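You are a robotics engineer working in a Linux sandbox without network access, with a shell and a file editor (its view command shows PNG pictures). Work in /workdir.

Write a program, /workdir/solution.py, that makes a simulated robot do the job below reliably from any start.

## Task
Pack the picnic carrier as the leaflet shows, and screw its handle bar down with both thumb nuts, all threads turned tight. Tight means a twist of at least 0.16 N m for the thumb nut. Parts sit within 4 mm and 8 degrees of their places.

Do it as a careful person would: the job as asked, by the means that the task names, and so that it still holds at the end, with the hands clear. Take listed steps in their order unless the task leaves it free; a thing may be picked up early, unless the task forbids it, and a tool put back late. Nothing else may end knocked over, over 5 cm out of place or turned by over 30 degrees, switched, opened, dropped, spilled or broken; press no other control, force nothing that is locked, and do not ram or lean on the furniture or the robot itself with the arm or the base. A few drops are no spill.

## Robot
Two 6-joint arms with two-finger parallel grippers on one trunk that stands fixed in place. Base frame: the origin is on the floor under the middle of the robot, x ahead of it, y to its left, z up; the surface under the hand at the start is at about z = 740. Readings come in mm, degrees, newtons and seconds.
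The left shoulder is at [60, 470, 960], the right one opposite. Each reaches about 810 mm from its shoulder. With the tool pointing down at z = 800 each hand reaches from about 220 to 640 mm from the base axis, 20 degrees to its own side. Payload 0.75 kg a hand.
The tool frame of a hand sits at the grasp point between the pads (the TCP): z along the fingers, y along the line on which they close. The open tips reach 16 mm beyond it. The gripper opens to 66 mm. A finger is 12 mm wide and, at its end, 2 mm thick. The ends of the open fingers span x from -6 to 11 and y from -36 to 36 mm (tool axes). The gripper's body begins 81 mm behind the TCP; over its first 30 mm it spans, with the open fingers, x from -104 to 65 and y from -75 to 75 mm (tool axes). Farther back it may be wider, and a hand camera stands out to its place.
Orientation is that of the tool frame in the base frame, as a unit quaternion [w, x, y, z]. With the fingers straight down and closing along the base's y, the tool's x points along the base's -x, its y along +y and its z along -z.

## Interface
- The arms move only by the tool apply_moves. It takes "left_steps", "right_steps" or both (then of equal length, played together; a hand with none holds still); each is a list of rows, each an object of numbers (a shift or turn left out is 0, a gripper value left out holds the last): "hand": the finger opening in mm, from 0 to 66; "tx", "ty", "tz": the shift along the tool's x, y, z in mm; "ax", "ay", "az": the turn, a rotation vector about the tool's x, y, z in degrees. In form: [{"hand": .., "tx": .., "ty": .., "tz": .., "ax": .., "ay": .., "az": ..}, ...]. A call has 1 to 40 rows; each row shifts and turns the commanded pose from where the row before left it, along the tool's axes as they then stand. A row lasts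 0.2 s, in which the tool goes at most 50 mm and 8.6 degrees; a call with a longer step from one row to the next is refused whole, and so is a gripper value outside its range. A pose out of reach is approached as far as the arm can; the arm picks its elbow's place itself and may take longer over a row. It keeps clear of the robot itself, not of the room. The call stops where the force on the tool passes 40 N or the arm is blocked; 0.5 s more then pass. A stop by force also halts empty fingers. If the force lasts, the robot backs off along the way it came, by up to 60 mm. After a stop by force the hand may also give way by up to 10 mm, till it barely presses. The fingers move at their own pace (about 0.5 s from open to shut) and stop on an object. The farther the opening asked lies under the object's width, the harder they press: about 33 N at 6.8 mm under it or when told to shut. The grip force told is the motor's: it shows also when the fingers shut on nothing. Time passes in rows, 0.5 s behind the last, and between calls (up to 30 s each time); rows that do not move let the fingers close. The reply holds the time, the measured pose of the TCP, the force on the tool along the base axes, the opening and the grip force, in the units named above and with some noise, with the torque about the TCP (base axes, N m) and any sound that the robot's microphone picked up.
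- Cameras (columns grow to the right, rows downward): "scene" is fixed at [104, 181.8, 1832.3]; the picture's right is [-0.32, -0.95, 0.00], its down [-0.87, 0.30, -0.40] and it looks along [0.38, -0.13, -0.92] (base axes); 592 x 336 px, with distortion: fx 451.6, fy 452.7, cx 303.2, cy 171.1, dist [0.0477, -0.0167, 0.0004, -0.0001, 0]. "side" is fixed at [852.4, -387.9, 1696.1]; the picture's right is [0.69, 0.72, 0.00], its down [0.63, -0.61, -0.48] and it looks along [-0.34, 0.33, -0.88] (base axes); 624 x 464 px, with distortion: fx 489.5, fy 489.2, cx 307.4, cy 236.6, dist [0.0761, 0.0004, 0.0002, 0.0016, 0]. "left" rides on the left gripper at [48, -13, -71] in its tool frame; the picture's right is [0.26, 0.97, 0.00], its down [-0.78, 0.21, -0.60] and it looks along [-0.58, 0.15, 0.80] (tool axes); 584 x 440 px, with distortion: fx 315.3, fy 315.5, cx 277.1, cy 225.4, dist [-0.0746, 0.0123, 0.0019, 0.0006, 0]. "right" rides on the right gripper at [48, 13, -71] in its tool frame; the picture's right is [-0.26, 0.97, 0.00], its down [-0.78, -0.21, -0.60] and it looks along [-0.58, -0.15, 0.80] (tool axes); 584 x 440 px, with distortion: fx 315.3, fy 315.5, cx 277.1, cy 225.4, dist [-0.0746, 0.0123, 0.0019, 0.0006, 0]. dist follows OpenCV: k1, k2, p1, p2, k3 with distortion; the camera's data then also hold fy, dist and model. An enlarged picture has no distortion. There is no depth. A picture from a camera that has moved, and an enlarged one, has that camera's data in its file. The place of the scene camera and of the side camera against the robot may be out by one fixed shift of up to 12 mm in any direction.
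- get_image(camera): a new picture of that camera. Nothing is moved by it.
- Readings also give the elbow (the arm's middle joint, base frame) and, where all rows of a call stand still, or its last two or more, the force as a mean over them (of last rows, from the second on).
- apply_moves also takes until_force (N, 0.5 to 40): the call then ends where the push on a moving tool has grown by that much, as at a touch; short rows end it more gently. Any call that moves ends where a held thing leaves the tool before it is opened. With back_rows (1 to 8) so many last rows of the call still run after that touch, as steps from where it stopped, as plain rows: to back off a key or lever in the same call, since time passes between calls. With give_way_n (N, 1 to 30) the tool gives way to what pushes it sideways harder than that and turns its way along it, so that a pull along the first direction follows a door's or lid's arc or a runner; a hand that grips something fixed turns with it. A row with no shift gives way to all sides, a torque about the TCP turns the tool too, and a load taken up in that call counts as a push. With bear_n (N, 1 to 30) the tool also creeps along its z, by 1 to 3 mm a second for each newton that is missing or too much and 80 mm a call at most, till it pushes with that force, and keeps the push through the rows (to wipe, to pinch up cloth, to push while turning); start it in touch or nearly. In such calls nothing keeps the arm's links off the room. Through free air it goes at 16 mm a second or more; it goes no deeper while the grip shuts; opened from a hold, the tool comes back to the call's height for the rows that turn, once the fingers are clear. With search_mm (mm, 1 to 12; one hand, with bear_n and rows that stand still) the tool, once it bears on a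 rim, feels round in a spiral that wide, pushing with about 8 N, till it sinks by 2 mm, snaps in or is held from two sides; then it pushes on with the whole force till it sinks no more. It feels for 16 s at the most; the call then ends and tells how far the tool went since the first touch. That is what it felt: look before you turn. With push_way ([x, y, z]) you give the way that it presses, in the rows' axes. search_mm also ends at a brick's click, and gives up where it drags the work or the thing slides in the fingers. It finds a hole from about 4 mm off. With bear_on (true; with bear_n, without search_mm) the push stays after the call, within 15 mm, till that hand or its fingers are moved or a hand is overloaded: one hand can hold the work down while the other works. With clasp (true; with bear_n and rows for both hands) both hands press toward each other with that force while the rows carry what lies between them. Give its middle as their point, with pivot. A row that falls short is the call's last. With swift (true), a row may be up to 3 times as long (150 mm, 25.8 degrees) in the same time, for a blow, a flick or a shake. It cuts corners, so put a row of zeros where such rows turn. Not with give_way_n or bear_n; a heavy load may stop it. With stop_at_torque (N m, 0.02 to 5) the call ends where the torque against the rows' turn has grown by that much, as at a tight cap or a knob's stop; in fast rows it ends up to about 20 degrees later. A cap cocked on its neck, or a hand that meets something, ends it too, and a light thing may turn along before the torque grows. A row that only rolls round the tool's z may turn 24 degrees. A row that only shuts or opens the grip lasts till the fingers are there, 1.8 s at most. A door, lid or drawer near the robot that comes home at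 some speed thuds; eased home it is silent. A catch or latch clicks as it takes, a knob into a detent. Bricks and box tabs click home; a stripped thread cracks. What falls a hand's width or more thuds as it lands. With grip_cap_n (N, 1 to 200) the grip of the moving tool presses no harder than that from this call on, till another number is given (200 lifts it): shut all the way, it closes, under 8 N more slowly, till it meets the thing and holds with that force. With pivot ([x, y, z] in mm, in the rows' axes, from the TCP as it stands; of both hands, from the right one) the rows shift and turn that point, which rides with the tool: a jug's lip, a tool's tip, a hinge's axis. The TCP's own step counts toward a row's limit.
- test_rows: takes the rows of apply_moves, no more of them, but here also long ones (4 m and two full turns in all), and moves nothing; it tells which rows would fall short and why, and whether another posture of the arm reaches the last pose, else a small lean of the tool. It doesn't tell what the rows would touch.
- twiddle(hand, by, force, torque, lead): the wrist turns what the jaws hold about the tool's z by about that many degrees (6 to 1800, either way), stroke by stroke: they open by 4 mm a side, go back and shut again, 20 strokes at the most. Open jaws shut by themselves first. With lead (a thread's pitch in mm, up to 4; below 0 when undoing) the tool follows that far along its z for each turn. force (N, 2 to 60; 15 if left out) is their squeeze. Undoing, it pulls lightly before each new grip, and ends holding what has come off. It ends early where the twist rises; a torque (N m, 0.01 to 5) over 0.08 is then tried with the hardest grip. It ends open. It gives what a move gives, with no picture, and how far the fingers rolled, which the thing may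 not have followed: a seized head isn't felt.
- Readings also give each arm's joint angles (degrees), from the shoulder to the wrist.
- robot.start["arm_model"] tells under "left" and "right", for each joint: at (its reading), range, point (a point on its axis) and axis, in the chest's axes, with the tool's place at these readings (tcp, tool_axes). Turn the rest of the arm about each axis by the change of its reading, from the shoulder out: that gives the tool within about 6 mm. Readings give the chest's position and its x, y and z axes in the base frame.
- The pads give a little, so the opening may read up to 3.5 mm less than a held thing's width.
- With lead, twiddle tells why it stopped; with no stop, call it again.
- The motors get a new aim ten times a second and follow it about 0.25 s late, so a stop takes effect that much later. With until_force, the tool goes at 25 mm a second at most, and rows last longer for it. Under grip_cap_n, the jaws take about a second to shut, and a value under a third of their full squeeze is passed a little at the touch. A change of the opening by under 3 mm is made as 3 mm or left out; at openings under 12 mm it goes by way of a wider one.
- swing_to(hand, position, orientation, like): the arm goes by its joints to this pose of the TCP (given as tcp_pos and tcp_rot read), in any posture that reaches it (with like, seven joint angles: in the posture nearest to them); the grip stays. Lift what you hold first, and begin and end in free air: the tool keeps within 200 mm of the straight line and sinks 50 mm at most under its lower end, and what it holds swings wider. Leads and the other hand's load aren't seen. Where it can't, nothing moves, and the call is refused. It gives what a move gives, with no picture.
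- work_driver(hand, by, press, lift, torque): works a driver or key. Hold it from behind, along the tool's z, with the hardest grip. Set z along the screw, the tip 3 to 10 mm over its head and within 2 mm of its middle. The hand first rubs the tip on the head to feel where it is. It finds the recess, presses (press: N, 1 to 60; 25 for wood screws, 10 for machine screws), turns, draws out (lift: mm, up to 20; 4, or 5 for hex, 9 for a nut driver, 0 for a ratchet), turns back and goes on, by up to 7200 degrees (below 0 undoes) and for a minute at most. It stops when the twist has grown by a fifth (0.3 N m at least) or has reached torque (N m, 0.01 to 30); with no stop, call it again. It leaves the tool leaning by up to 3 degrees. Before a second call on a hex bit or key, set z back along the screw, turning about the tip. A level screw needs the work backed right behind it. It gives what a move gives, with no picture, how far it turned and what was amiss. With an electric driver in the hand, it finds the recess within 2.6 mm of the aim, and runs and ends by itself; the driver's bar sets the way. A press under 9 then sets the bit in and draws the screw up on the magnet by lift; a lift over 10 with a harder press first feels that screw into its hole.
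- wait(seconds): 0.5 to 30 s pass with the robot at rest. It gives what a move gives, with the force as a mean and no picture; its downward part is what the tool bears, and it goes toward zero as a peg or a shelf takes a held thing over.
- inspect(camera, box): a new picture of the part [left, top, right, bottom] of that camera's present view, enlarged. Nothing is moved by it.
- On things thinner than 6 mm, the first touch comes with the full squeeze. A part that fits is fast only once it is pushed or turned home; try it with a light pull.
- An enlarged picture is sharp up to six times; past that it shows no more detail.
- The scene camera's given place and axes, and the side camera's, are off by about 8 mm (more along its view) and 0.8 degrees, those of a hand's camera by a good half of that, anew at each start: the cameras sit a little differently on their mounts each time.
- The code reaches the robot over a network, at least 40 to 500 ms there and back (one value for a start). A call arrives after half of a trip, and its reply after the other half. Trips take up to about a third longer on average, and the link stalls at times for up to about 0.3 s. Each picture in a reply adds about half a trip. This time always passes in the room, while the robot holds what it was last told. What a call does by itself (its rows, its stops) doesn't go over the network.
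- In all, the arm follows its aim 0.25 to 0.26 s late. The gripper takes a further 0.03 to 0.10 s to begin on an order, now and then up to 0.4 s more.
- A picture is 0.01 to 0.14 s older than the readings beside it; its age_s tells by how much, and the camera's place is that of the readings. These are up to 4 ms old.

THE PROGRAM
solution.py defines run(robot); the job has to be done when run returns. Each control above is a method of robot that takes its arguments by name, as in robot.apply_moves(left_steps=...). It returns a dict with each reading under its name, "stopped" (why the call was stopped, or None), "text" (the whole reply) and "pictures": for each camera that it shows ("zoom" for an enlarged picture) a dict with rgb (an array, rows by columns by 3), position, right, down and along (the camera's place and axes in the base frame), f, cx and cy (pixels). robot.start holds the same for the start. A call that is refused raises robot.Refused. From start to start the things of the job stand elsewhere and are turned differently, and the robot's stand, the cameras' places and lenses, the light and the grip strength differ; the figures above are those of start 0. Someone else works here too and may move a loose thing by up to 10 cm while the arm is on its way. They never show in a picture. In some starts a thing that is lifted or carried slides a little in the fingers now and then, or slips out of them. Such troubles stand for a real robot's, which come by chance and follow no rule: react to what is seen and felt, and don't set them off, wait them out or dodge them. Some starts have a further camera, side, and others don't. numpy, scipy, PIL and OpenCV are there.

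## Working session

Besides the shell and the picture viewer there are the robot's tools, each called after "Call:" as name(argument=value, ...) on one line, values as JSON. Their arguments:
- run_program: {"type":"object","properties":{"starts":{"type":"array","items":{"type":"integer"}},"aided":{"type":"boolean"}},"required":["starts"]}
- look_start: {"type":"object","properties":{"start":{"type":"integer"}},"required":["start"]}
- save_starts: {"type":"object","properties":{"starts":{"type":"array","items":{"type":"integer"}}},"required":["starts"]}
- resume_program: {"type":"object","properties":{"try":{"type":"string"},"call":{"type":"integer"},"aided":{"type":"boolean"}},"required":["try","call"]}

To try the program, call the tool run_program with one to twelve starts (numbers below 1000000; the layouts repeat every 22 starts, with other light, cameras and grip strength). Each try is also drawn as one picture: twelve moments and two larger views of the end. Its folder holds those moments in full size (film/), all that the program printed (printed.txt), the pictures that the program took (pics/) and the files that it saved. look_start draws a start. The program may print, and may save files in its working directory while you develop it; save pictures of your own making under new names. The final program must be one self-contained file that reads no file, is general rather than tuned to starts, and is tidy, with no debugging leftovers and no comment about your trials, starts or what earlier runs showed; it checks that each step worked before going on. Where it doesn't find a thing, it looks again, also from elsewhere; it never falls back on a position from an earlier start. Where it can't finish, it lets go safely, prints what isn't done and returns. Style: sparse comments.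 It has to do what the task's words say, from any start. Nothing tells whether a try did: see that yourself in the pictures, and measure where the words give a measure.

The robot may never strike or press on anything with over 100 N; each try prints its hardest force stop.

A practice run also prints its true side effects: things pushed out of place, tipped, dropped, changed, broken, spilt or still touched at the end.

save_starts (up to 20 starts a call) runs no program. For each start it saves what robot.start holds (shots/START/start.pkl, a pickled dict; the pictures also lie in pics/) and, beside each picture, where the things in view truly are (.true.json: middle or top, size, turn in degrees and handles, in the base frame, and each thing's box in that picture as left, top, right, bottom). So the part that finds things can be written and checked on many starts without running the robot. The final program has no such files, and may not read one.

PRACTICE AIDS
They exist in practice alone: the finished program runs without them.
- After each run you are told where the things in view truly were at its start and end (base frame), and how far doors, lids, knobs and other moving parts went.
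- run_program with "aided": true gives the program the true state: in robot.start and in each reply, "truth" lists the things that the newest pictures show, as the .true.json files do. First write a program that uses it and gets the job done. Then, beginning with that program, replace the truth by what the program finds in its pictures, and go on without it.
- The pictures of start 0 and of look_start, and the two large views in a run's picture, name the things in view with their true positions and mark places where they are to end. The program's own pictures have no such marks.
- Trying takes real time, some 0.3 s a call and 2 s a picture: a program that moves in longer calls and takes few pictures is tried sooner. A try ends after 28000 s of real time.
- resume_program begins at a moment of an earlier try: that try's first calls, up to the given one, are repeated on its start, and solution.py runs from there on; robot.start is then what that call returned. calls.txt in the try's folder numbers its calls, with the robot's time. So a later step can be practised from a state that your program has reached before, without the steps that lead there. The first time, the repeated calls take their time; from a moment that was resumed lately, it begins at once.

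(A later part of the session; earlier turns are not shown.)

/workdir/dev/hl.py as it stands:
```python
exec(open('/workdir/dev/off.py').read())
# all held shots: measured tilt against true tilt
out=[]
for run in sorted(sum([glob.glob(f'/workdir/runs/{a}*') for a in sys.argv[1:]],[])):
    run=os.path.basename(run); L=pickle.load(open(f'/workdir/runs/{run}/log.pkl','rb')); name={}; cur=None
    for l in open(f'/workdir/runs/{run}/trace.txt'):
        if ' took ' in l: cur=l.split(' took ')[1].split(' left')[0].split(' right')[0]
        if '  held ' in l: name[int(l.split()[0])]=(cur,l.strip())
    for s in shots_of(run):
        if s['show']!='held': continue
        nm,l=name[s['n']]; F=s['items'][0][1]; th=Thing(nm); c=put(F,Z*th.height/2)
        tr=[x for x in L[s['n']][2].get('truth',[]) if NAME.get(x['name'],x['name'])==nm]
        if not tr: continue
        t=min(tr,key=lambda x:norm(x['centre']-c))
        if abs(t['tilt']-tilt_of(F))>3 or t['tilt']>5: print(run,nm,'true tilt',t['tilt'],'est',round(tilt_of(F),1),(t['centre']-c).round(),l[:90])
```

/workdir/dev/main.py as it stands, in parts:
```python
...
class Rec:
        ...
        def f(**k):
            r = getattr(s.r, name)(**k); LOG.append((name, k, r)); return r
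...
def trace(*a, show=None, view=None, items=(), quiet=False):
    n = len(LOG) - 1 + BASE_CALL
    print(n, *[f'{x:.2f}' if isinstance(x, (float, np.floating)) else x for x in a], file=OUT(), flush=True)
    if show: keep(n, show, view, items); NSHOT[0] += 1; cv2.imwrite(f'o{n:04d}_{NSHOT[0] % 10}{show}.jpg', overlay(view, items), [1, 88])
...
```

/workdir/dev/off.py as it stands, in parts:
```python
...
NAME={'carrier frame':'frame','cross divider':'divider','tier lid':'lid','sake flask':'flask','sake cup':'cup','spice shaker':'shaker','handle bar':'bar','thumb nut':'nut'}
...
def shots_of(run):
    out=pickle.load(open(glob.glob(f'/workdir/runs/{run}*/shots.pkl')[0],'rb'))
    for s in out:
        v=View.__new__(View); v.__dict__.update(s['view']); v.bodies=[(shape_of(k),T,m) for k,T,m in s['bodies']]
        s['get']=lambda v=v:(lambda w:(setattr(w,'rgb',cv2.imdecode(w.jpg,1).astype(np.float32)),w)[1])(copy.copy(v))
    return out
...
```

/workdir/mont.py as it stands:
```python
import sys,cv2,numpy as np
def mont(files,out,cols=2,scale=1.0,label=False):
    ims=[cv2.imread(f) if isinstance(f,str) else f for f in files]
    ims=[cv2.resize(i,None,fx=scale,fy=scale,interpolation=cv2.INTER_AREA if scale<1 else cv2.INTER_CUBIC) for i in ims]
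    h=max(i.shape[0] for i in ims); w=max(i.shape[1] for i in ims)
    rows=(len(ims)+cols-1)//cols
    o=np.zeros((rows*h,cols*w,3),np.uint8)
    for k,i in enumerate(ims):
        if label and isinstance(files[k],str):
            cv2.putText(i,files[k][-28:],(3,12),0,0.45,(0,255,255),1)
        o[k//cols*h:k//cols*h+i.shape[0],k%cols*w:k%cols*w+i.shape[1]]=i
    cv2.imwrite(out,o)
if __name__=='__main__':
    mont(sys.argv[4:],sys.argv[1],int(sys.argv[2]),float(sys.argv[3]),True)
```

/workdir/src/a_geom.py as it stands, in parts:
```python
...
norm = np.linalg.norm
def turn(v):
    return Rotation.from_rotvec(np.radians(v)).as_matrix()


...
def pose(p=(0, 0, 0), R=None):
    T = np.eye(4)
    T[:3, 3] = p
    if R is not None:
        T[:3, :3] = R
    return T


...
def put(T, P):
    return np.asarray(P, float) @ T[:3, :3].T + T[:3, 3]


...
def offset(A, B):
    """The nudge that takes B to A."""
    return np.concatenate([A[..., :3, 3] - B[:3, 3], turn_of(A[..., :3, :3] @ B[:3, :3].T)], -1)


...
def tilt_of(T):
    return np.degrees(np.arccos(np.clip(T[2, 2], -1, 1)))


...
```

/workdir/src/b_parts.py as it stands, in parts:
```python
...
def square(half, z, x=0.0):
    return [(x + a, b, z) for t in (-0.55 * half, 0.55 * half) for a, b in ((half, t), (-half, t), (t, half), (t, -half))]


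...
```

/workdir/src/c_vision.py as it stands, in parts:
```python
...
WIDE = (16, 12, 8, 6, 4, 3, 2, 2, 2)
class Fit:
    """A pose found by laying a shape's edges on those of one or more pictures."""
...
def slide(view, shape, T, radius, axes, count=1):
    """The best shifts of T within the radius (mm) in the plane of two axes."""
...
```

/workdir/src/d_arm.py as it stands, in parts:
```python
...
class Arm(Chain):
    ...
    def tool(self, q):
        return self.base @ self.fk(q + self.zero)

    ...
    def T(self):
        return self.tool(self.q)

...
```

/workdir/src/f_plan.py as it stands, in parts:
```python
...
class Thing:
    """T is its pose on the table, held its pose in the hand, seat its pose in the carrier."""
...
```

View /tmp/m.png

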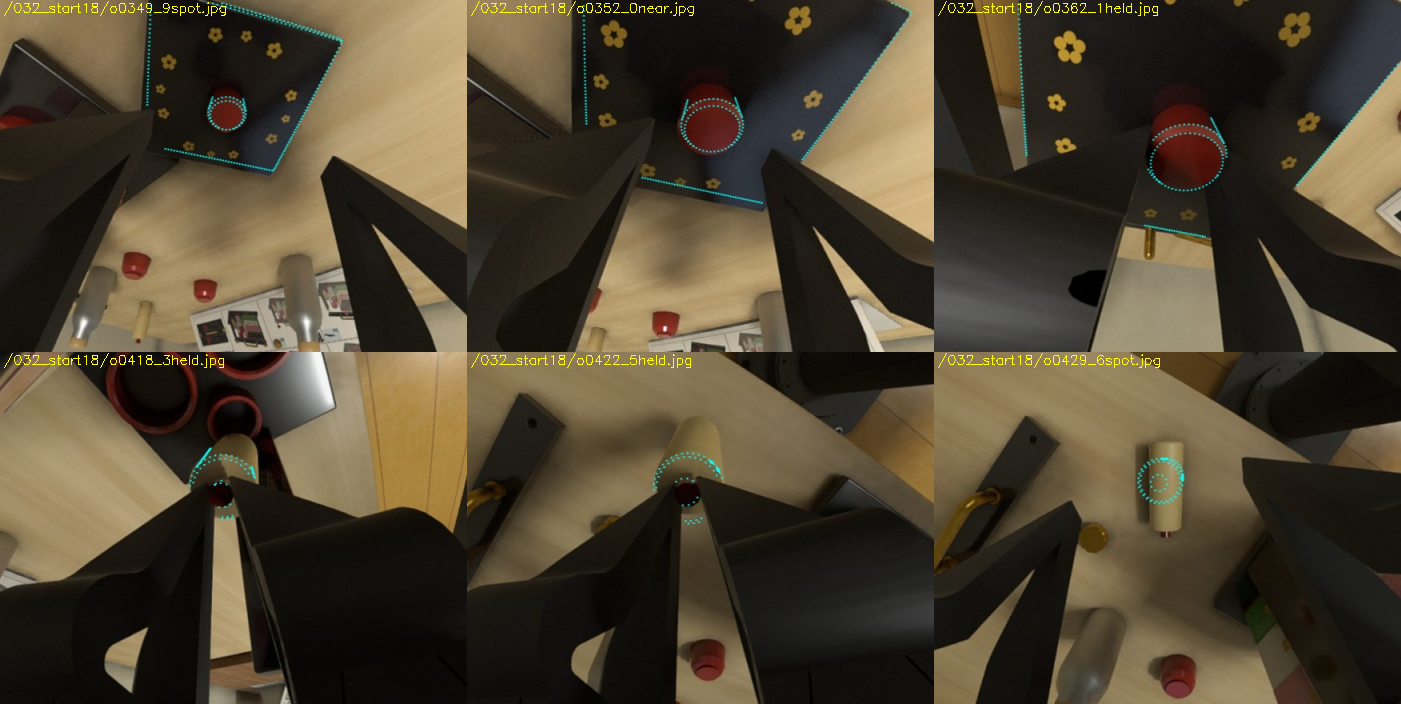

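```bash
cd /workdir && cat > dev/slips.py <<'E'
import glob,pickle,numpy as np,os,re
np.set_printoptions(precision=0,suppress=True,linewidth=200)
for run in sorted(glob.glob('/workdir/runs/0[23]*')):
    if not os.path.exists(run+'/trace.txt') or not os.path.exists(run+'/log.pkl'): continue
    lines=open(run+'/trace.txt').read().split('\n'); L=None; took=None
    for l in lines:
        if ' took ' in l: took=l
        if 'slipped from' in l and 'AGAIN' in l and took:
            L=L or pickle.load(open(run+'/log.pkl','rb')); a=int(took.split()[0]); b=int(l.split()[0])
            if b>=len(L): continue
            s='left' if ' left ' in took else 'right'
            try: d=np.array(L[b][2][s+'_tcp_pos'])-L[a][2][s+'_tcp_pos']
            except KeyError: continue
            nm=l.split('the ')[1].split(' slipped')[0]
            after=[t for n in range(b,min(b+14,len(L))) for t in L[n][2].get('truth',[]) if t['tilt']>2]
            print(os.path.basename(run),nm,'calls',b-a,'dt %.1f'%(L[b][2]['time']-L[a][2]['time']),d,[x for x in L[b][2]['text'].split('\n') if 'sound' in x or 'heard' in x],[(t['name'],t['tilt']) for t in after[-1:]])
E
python3 dev/slips.py; python3 dev/hl.py 030 031 032
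```

```text
030_start2 frame calls 6 dt 12.1 [-205.   42.   26.] [] []
030_start2 pink tier calls 1 dt 2.7 [ -65. -103.   64.] [] []
031_start11 lid calls 71 dt 101.7 [-26. -52.  24.] [] []
031_start14 flask calls 1 dt 2.1 [ 14.  46. 106.] [] []
031_start14 cup calls 1 dt 3.3 [-43.  56. 115.] [] []
032_start13 flask calls 1 dt 2.4 [60. 96. 49.] [] []
032_start13 flask calls 1 dt 2.6 [-139.   21.   22.] [] [('sake flask', 90)]
032_start17 white tier calls 1 dt 2.6 [  59. -196.   60.] [] []
032_start18 lid calls 1 dt 3.0 [  47. -115.  192.] [] [('tier lid', 4)]
030_start1 shaker true tilt 22 est 22.8 [-1.  1. -1.] 271   held 0.65 119 [  0.9    0.35   1.64  -1.51 -22.52   0.59] gap 8.40
030_start2 divider true tilt 4 est 0.5 [-5. -4. -2.] 236   held 0.60 267 [ 1.98 -0.11  0.43 -0.27 -4.12  0.01] gap 2.80
030_start2 divider true tilt 4 est 0.2 [-5. -5. -3.] 239   held 0.60 272 [ 2.01 -0.12  0.36 -0.35 -4.17 -0.09] gap 2.80
030_start2 divider true tilt 5 est 0.7 [-5. -4. -2.] 245   held 0.60 272 [ 2.03 -0.11  0.27 -0.44 -4.24 -0.13] gap 2.80
030_start2 divider true tilt 4 est 0.2 [-5. -5. -3.] 248   held 0.60 273 [ 2.04 -0.1   0.21 -0.53 -4.32 -0.14] gap 2.80
030_start2 divider true tilt 25 est 25.4 [-5. -3. -1.] 257   held 0.74 294 [  6.43  -0.17  -8.1   -0.08 -28.87  -0.62] gap 2.80
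030_start2 cup true tilt 13 est 12.8 [-8. -4. -2.] 565   held 0.70 243 [-1.3  -0.03 -4.52  0.39 13.13  0.29] gap 39.60
030_start2 nut true tilt 0 est 3.3 [-4. -7. -0.] 634   held 0.61 129 [ 2.88  0.06 -1.07  0.08  3.61  0.04] gap 26.40
030_start4 cup true tilt 14 est 14.7 [ 5. -1. -0.] 389   held 0.68 233 [ 0.96  0.27 -1.73  1.24 15.02  0.75] gap 39.50
030_start5 cup true tilt 6 est 5.7 [-2.  0. -1.] 352   held 0.70 228 [ 1.17  0.14  0.78  0.11 -5.67 -0.03] gap 39.70
030_start6 shaker true tilt 4 est 7.5 [-2. -4. -1.] 281   held 0.44 138 [-0.15 -0.07 -0.47  0.34  7.67 -0.06] gap 8.40
030_start6 shaker true tilt 9 est 0.1 [7. 2. 0.] 285   held 0.28 139 [-0.1   0.   -0.4   0.24  7.58 -0.02] gap 8.40
031_start14 cup true tilt 6 est 5.5 [-3.  4. -1.] 402   held 0.70 248 [ 0.35 -0.22 -0.97 -0.81 -6.13  0.38] gap 39.40
031_start14 nut true tilt 13 est 12.5 [-4.  3. -0.] 499   held 0.46 159 [  0.79  -0.08  -3.92  -0.07 -12.51  -0.01] gap 25.60
031_start15 bar true tilt 0 est 3.9 [0. 3. 5.] 361   held 0.67 159 [ 3.82 -1.64  8.14 -0.36  4.8   0.01] gap 10.10
031_start8 nut true tilt 4 est 0.5 [-1. -1. -1.] 572   held 0.48 138 [ 0.65  0.06 -1.93  0.04  0.2   0.02] gap 26.30
031_start8 nut true tilt 4 est 0.8 [-0. -0. -1.] 595   held 0.45 152 [ 0.69  0.03 -3.35 -0.09  0.14  0.  ] gap 25.90
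031_start9 shaker true tilt 21 est 22.9 [ 1. -1. -3.] 676   held 0.54 104 [  0.32  -0.52   0.42   0.22 -22.92  -0.59] gap 8.20
031_start9 shaker true tilt 16 est 16.0 [ 1. -1.  2.] 700   held 0.37 130 [  0.78  -0.23   5.44   1.56 -15.5   -0.47] gap 8.30
032_start12 cup true tilt 19 est 0.6 [18. -8. -4.] 415   held 0.06 227 [-1.69 -0.    0.71  0.    0.14  0.  ] gap 36.30
032_start18 lid true tilt 7 est 7.2 [-4. -2. -1.] 362   held 0.70 207 [ 4.66  0.06 -2.27  0.45 -5.17  0.59] gap 21.80
032_start18 shaker true tilt 25 est 25.1 [-6. -4.  3.] 418   held 0.40 86 [ -2.46  -0.56   7.39  -0.01 -25.29  -0.6 ] gap 8.30
032_start18 shaker true tilt 9 est 11.6 [-16.  -7.  -1.] 422   held 0.59 115 [  1.47  -0.55   1.65   0.12 -36.37  -0.58] gap 8.30
```

```bash
cd /workdir && cat > dev/hs.py <<'E'
exec(open('/workdir/dev/off.py').read())
def ev(fit): return fit.count*(fit.score-0.25)
def refit(sight,T,tool,pad):
    R=tool[:3,:3]; L=block_diag(R,R); L[:3,3:]=np.radians(np.cross(R.T,T[:3,3]-pad)).T
    fit=first=Fit([sight],T,L@np.diag(np.square([0.8,0.5,0.7,1,1.2,1]))@L.T,None,WIDE)
    best=None
    if fit.score<0.62:
        others=[]
        for a in range(-36,37,6):
            S=pose(pad,turn(R[:,1]*a))@pose(-pad)@T
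            for _,start in slide(*sight,S,16,R.T[[0,2]]):
                others.append(Fit([sight],start,L@np.diag(np.square([4,0.7,4,1.5,4,1.5]))@L.T,None,WIDE[2:]))
        best=max(others,key=ev,default=None)
    return first,best
for run in sorted(sum([glob.glob(f'/workdir/runs/{a}*') for a in sys.argv[1:]],[])):
    run=os.path.basename(run); L=pickle.load(open(f'/workdir/runs/{run}/log.pkl','rb')); name={}; cur=None
    for l in open(f'/workdir/runs/{run}/trace.txt'):
        if ' took ' in l: cur=l.split(' took ')[1].split(' left')[0].split(' right')[0]
        if '  held ' in l: name[int(l.split()[0])]=(cur,l.strip())
    for s in shots_of(run):
        if s['show']!='held': continue
        nm,l=name[s['n']]
        if float(l.split()[2])>0.66 and ' 0.' in l and abs(float(l.replace('[',' ').replace(']',' ').split()[8]))<3: continue
        v=s['get'](); F=s['items'][0][1]; th=Thing(nm)
        c=[t for t in s['things'] if t[0]==nm and t[3] is not None]
        t=min(c,key=lambda t:norm(t[1][:3,3]-F[:3,3])); T=v.tool@t[3]
        pad=put(v.tool,(3,0,13) if nm=='shaker' else (3,0,10)); t0=time.time()
        first,best=refit((v,th.shape),T,v.tool,pad)
        tr=[x for x in L[s['n']][2].get('truth',[]) if NAME.get(x['name'],x['name'])==nm]
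        if not tr or best is None: continue
        x=min(tr,key=lambda x:norm(x['centre']-put(F,Z*th.height/2)))
        d=lambda f:f"{f.score:.2f} {f.count:3d} ev {ev(f):4.0f} tilt {tilt_of(f.T):4.1f} {(x['centre']-put(f.T,Z*th.height/2)).round()}"
        o=offset(best.T,first.T)
        if norm(o[:3])>2.5 or norm(o[3:])>3: print(run[2:],s['n'],nm,'true',x['tilt'],'|',d(first),'|',d(best),f'{time.time()-t0:.1f}s',flush=True)
E
(python3 dev/hs.py 030 031_start8 031_start9 031_start10 > /tmp/a.txt &  python3 dev/hs.py 032 031_start11 031_start14 031_start15 > /tmp/b.txt; wait); cat /tmp/a.txt /tmp/b.txt
```

```text
0_start1 249 shaker true 3 | 0.41 136 ev   22 tilt  0.6 [-2. -1. -0.] | 0.58 137 ev   45 tilt  4.5 [-1.  0. -0.] 0.3s
0_start1 271 shaker true 22 | 0.14 137 ev  -16 tilt  0.2 [ 2. 14.  1.] | 0.65 119 ev   47 tilt 22.8 [-1.  1. -1.] 0.3s
0_start1 275 shaker true 5 | 0.24 135 ev   -1 tilt  0.5 [-3. -0. -1.] | 0.48 133 ev   31 tilt  4.5 [-1.  0. -0.] 0.3s
0_start1 314 shaker true 1 | 0.48 135 ev   32 tilt  0.5 [-0. -3. -0.] | 0.61 143 ev   52 tilt  2.3 [ 0. -0. -4.] 0.3s
0_start1 407 cup true 5 | 0.13 217 ev  -26 tilt  0.4 [-0.  4. -1.] | 0.56 225 ev   70 tilt  4.6 [-0. -1. -2.] 0.5s
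0_start1 423 cup true 1 | 0.14 234 ev  -26 tilt  0.1 [-1.  0.  4.] | 0.56 240 ev   76 tilt  0.6 [-1.  0. -1.] 0.5s
0_start1 504 nut true 3 | 0.41 136 ev   22 tilt  0.5 [-1.  1.  0.] | 0.47 135 ev   30 tilt  3.9 [-1. -0. -1.] 0.4s
0_start1 628 nut true 0 | 0.33 133 ev   10 tilt  0.1 [ 0. -3.  3.] | 0.48 138 ev   32 tilt  0.3 [ 0. -2.  0.] 0.4s
0_start2 236 divider true 4 | 0.60 266 ev   92 tilt  0.5 [-5. -4. -2.] | 0.68 281 ev  121 tilt  7.2 [-5. -3. -1.] 0.6s
0_start2 239 divider true 4 | 0.60 272 ev   94 tilt  0.2 [-5. -5. -3.] | 0.70 285 ev  127 tilt  9.8 [-5. -2. -2.] 0.6s
0_start2 245 divider true 5 | 0.60 272 ev   96 tilt  0.7 [-5. -4. -2.] | 0.68 290 ev  124 tilt 10.3 [-5. -2. -2.] 0.6s
0_start2 248 divider true 4 | 0.59 273 ev   93 tilt  0.2 [-5. -5. -2.] | 0.68 290 ev  124 tilt  9.7 [-5. -2. -2.] 0.6s
0_start2 257 divider true 25 | 0.14 261 ev  -29 tilt  1.0 [-5. -4. -0.] | 0.74 294 ev  145 tilt 25.5 [-5. -3. -1.] 0.6s
0_start2 279 divider true 4 | 0.53 132 ev   37 tilt  0.2 [-5. -9. -3.] | 0.83 136 ev   79 tilt  4.3 [-2. -9. -0.] 0.3s
0_start2 565 cup true 13 | 0.17 244 ev  -19 tilt  0.4 [-6. -3.  0.] | 0.70 243 ev  109 tilt 12.8 [-8. -4. -2.] 0.4s
0_start2 634 nut true 0 | 0.46 128 ev   26 tilt  0.3 [-4. -6.  2.] | 0.60 129 ev   45 tilt  4.6 [-4. -7. -0.] 0.3s
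0_start2 654 nut true 0 | 0.51 117 ev   30 tilt  0.3 [-2. -7.  1.] | 0.53 141 ev   40 tilt  4.7 [-2. -7. -0.] 0.3s
0_start2 678 nut true 2 | 0.38 145 ev   19 tilt  0.4 [-1. -5.  2.] | 0.52 156 ev   42 tilt  0.7 [-2. -5. -1.] 0.4s
0_start2 809 nut true 1 | 0.22 133 ev   -4 tilt  0.4 [-6. -4. -4.] | 0.55 123 ev   37 tilt  1.0 [-5. -4. -0.] 0.4s
0_start4 87 nut true 0 | 0.30 135 ev    7 tilt  0.1 [ 2. -2.  1.] | 0.44 144 ev   27 tilt  0.2 [ 4. -1. -1.] 0.3s
0_start4 169 divider true 1 | 0.53 256 ev   71 tilt  0.7 [ 6.  0. -0.] | 0.61 264 ev   95 tilt  2.5 [ 6. -0. -3.] 0.6s
0_start4 318 flask true 1 | 0.37 169 ev   20 tilt  1.0 [ 6. -1.  0.] | 0.64 174 ev   68 tilt  0.8 [ 6. -1. -2.] 0.4s
0_start4 389 cup true 14 | 0.16 246 ev  -23 tilt  0.5 [ 5. -1.  2.] | 0.68 231 ev   98 tilt 13.6 [ 5. -1. -1.] 0.4s
0_start4 455 nut true 0 | 0.23 141 ev   -4 tilt  0.2 [ 8. -0.  2.] | 0.45 154 ev   31 tilt  0.7 [ 6. -1. -1.] 0.4s
0_start4 630 nut true 0 | 0.05 133 ev  -26 tilt  0.2 [10. -3.  1.] | 0.54 125 ev   36 tilt  0.1 [ 7. -3.  0.] 0.3s
0_start4 646 nut true 1 | 0.11 135 ev  -18 tilt  0.3 [6. 1. 2.] | 0.53 141 ev   39 tilt  0.2 [ 6. -0.  0.] 0.3s
0_start5 93 shaker true 1 | 0.30 179 ev    8 tilt  0.7 [-2.  1. -3.] | 0.54 178 ev   52 tilt  2.3 [-2.  1. -1.] 0.4s
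0_start5 248 shaker true 2 | 0.48 136 ev   31 tilt  1.2 [-2.  1.  1.] | 0.57 142 ev   45 tilt  1.8 [-2. -0. -2.] 0.4s
0_start5 352 cup true 6 | 0.35 229 ev   22 tilt  0.5 [-2.  0. -1.] | 0.70 228 ev  102 tilt  5.8 [-2.  0. -1.] 0.5s
0_start5 507 nut true 1 | 0.39 127 ev   18 tilt  0.1 [-3. -2.  1.] | 0.59 138 ev   48 tilt  0.4 [-3.  0. -1.] 0.3s
0_start5 526 nut true 2 | 0.24 119 ev   -2 tilt  0.4 [-4. -0. -6.] | 0.53 105 ev   30 tilt  0.3 [-3. -1. -0.] 0.2s
0_start6 191 divider true 0 | 0.22  20 ev   -1 tilt  0.1 [ 1.  1. -0.] | 0.33  32 ev    3 tilt 11.6 [1. 2. 8.] 0.1s
0_start6 281 shaker true 4 | 0.13 132 ev  -16 tilt  0.2 [-2. -0.  1.] | 0.43 141 ev   25 tilt  7.1 [-2. -5. -1.] 0.3s
0_start6 285 shaker true 9 | 0.28 139 ev    4 tilt  0.1 [7. 2. 0.] | 0.62 130 ev   48 tilt  9.2 [ 1.  1. -0.] 0.3s
0_start7 224 white tier true 2 | 0.62 330 ev  121 tilt  1.5 [ 3.  3. -0.] | 0.59 359 ev  120 tilt  4.0 [ 1.  3. -1.] 0.6s
0_start7 333 shaker true 0 | 0.38 138 ev   19 tilt  0.5 [ 1.  2. -0.] | 0.58 110 ev   36 tilt 37.5 [-17.  20.  -5.] 0.4s
1_start10 54 cup true 0 | 0.23 257 ev   -5 tilt  0.2 [-9. -4.  1.] | 0.59 257 ev   87 tilt  0.4 [-9. -5. -1.] 0.4s
1_start10 266 pink tier true 1 | 0.33 222 ev   17 tilt  0.8 [-3. -4. -6.] | 0.51 227 ev   59 tilt  0.4 [-3. -4. -2.] 0.7s
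1_start8 256 shaker true 2 | 0.49 132 ev   32 tilt  0.9 [-1.  2.  0.] | 0.65 137 ev   55 tilt  1.9 [-1.  1. -2.] 0.3s
1_start8 324 flask true 1 | 0.44 161 ev   31 tilt  0.7 [-1.  0.  1.] | 0.65 170 ev   68 tilt  0.9 [-1.  0. -2.] 0.4s
1_start8 353 cup true 1 | 0.36 229 ev   26 tilt  0.7 [-1. -1.  1.] | 0.61 233 ev   84 tilt  0.7 [-1.  0. -1.] 0.5s
1_start9 154 green tier true 2 | 0.53 211 ev   58 tilt  1.9 [ 3. -0. -1.] | 0.47 235 ev   52 tilt  5.3 [ 6. -0.  5.] 0.5s
1_start9 676 shaker true 21 | 0.14 131 ev  -15 tilt  0.3 [  5. -14.   0.] | 0.57 104 ev   33 tilt 21.3 [2. 0. 0.] 0.4s
1_start9 700 shaker true 16 | 0.10 133 ev  -21 tilt  0.2 [ 9. -7. -1.] | 0.41 133 ev   21 tilt 17.5 [ 2. -2. -1.] 0.4s
1_start14 133 green tier true 0 | 0.60 166 ev   57 tilt  0.5 [-4.  0.  0.] | 0.54 212 ev   60 tilt  6.1 [-5.  2.  2.] 0.6s
1_start14 145 green tier true 0 | 0.46 167 ev   36 tilt  0.5 [-4.  1. -0.] | 0.48 205 ev   48 tilt  5.7 [-5.  3.  2.] 0.5s
1_start14 402 cup true 6 | 0.25 247 ev    0 tilt  0.4 [-3.  3. -0.] | 0.70 248 ev  111 tilt  5.5 [-3.  4. -1.] 0.5s
1_start14 491 nut true 0 | 0.28 155 ev    4 tilt  0.3 [-2.  2.  2.] | 0.47 162 ev   36 tilt  0.3 [-4.  2. -1.] 0.4s
1_start14 499 nut true 13 | 0.19 154 ev   -9 tilt  0.3 [-4.  3.  2.] | 0.46 159 ev   34 tilt 12.5 [-4.  3. -0.] 0.4s
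1_start15 115 divider true 0 | 0.43  69 ev   12 tilt  0.2 [ 3. -0.  0.] | 0.45  74 ev   15 tilt  0.6 [ 3.  1. -3.] 0.3s
1_start15 121 divider true 0 | 0.46  19 ev    4 tilt  0.6 [ 2. -1.  0.] | 0.53  15 ev    4 tilt  6.6 [ 2.  0. -4.] 0.2s
1_start15 348 bar true 2 | 0.49 110 ev   26 tilt  2.3 [ 2. -0. -3.] | 0.53 156 ev   44 tilt  4.3 [2. 2. 3.] 0.5s
1_start15 361 bar true 0 | 0.35 110 ev   11 tilt  0.7 [ 0.  0. -1.] | 0.75 149 ev   75 tilt  0.4 [0. 1. 2.] 0.5s
1_start15 531 nut true 0 | 0.30 143 ev    7 tilt  0.3 [ 1. -3. -1.] | 0.54 157 ev   46 tilt  0.6 [ 2. -0. -2.] 0.3s
2_start11 415 cup true 1 | 0.26 229 ev    3 tilt  0.7 [ 4. -3.  1.] | 0.65 232 ev   93 tilt  0.4 [ 3. -1. -0.] 0.5s
2_start12 415 cup true 19 | 0.06 227 ev  -43 tilt  0.6 [18. -8. -4.] | 0.61 228 ev   81 tilt 19.1 [ 9. -8. -1.] 0.3s
2_start13 191 pink tier true 0 | 0.52 155 ev   42 tilt  0.9 [-1.  1.  2.] | 0.58 144 ev   48 tilt  1.1 [-1.  1. -1.] 0.6s
2_start13 193 pink tier true 0 | 0.58 148 ev   49 tilt  0.4 [-2.  1.  2.] | 0.62 201 ev   74 tilt  5.8 [-1.  2.  5.] 0.5s
2_start13 202 pink tier true 1 | 0.56 124 ev   39 tilt  0.4 [-1.  1.  2.] | 0.62 174 ev   65 tilt  5.8 [0. 2. 4.] 0.5s
2_start17 550 nut true 1 | 0.14 131 ev  -15 tilt  0.1 [2. 0. 2.] | 0.53 138 ev   39 tilt  0.2 [ 2.  0. -1.] 0.3s
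2_start18 253 pink tier true 1 | 0.57 145 ev   47 tilt  0.3 [-3. -2. -2.] | 0.53 197 ev   54 tilt  6.2 [-2. -2. -0.] 0.5s
2_start18 259 pink tier true 2 | 0.60 148 ev   51 tilt  0.8 [-4. -1. -2.] | 0.53 198 ev   55 tilt  6.6 [-3. -1.  1.] 0.5s
2_start18 270 pink tier true 1 | 0.60 147 ev   51 tilt  0.4 [-4. -2. -1.] | 0.60 197 ev   69 tilt  5.9 [-2. -1.  1.] 0.5s
2_start18 279 pink tier true 0 | 0.61 144 ev   52 tilt  0.1 [-4. -1. -3.] | 0.55 195 ev   58 tilt  5.7 [-2. -1. -1.] 0.5s
2_start18 287 pink tier true 0 | 0.59 146 ev   50 tilt  0.5 [-3. -1. -3.] | 0.53 192 ev   53 tilt  6.1 [-2. -1. -1.] 0.5s
2_start18 299 pink tier true 0 | 0.59 144 ev   48 tilt  0.5 [-3. -1. -3.] | 0.54 182 ev   53 tilt  6.3 [-2. -1.  1.] 0.5s
2_start18 302 pink tier true 1 | 0.58 146 ev   49 tilt  0.6 [-4. -1. -3.] | 0.50 199 ev   50 tilt  6.4 [-2. -1. -0.] 0.5s
2_start18 317 pink tier true 0 | 0.57 148 ev   47 tilt  0.2 [-3. -1. -3.] | 0.52 193 ev   52 tilt  7.2 [-1. -1.  1.] 0.4s
2_start18 362 lid true 7 | 0.06 197 ev  -37 tilt  2.3 [-4.  1.  5.] | 0.70 207 ev   94 tilt  7.2 [-4. -2. -1.] 0.5s
2_start18 418 shaker true 25 | 0.09 135 ev  -22 tilt  0.1 [-1. 14. -0.] | 0.48  92 ev   22 tilt 26.3 [-6. -3.  1.] 0.3s
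2_start18 422 shaker true 9 | 0.18 123 ev   -8 tilt  0.5 [-13.  -4.   6.] | 0.60 112 ev   39 tilt 12.0 [-16.  -7.  -4.] 0.3s
2_start19 318 shaker true 4 | 0.48 142 ev   33 tilt  2.8 [ 2.  6. -0.] | 0.49 137 ev   33 tilt  5.8 [ 2.  6. -5.] 0.4s
2_start19 430 cup true 1 | 0.14 253 ev  -29 tilt  0.2 [2. 5. 2.] | 0.61 253 ev   92 tilt  0.5 [ 1.  5. -1.] 0.6s
2_start9 427 bar true 1 | 0.55 143 ev   43 tilt  0.8 [ 1. -0.  2.] | 0.64 144 ev   56 tilt  3.9 [1. 2. 5.] 0.5s
2_start9 439 bar true 0 | 0.53 144 ev   41 tilt  1.1 [ 0. -1.  2.] | 0.62 193 ev   72 tilt  4.3 [ 0. -4.  7.] 0.5s
2_start9 453 nut true 1 | 0.18 138 ev   -9 tilt  0.7 [-1.  2.  0.] | 0.51 148 ev   39 tilt  0.7 [-0. -0. -0.] 0.3s
```

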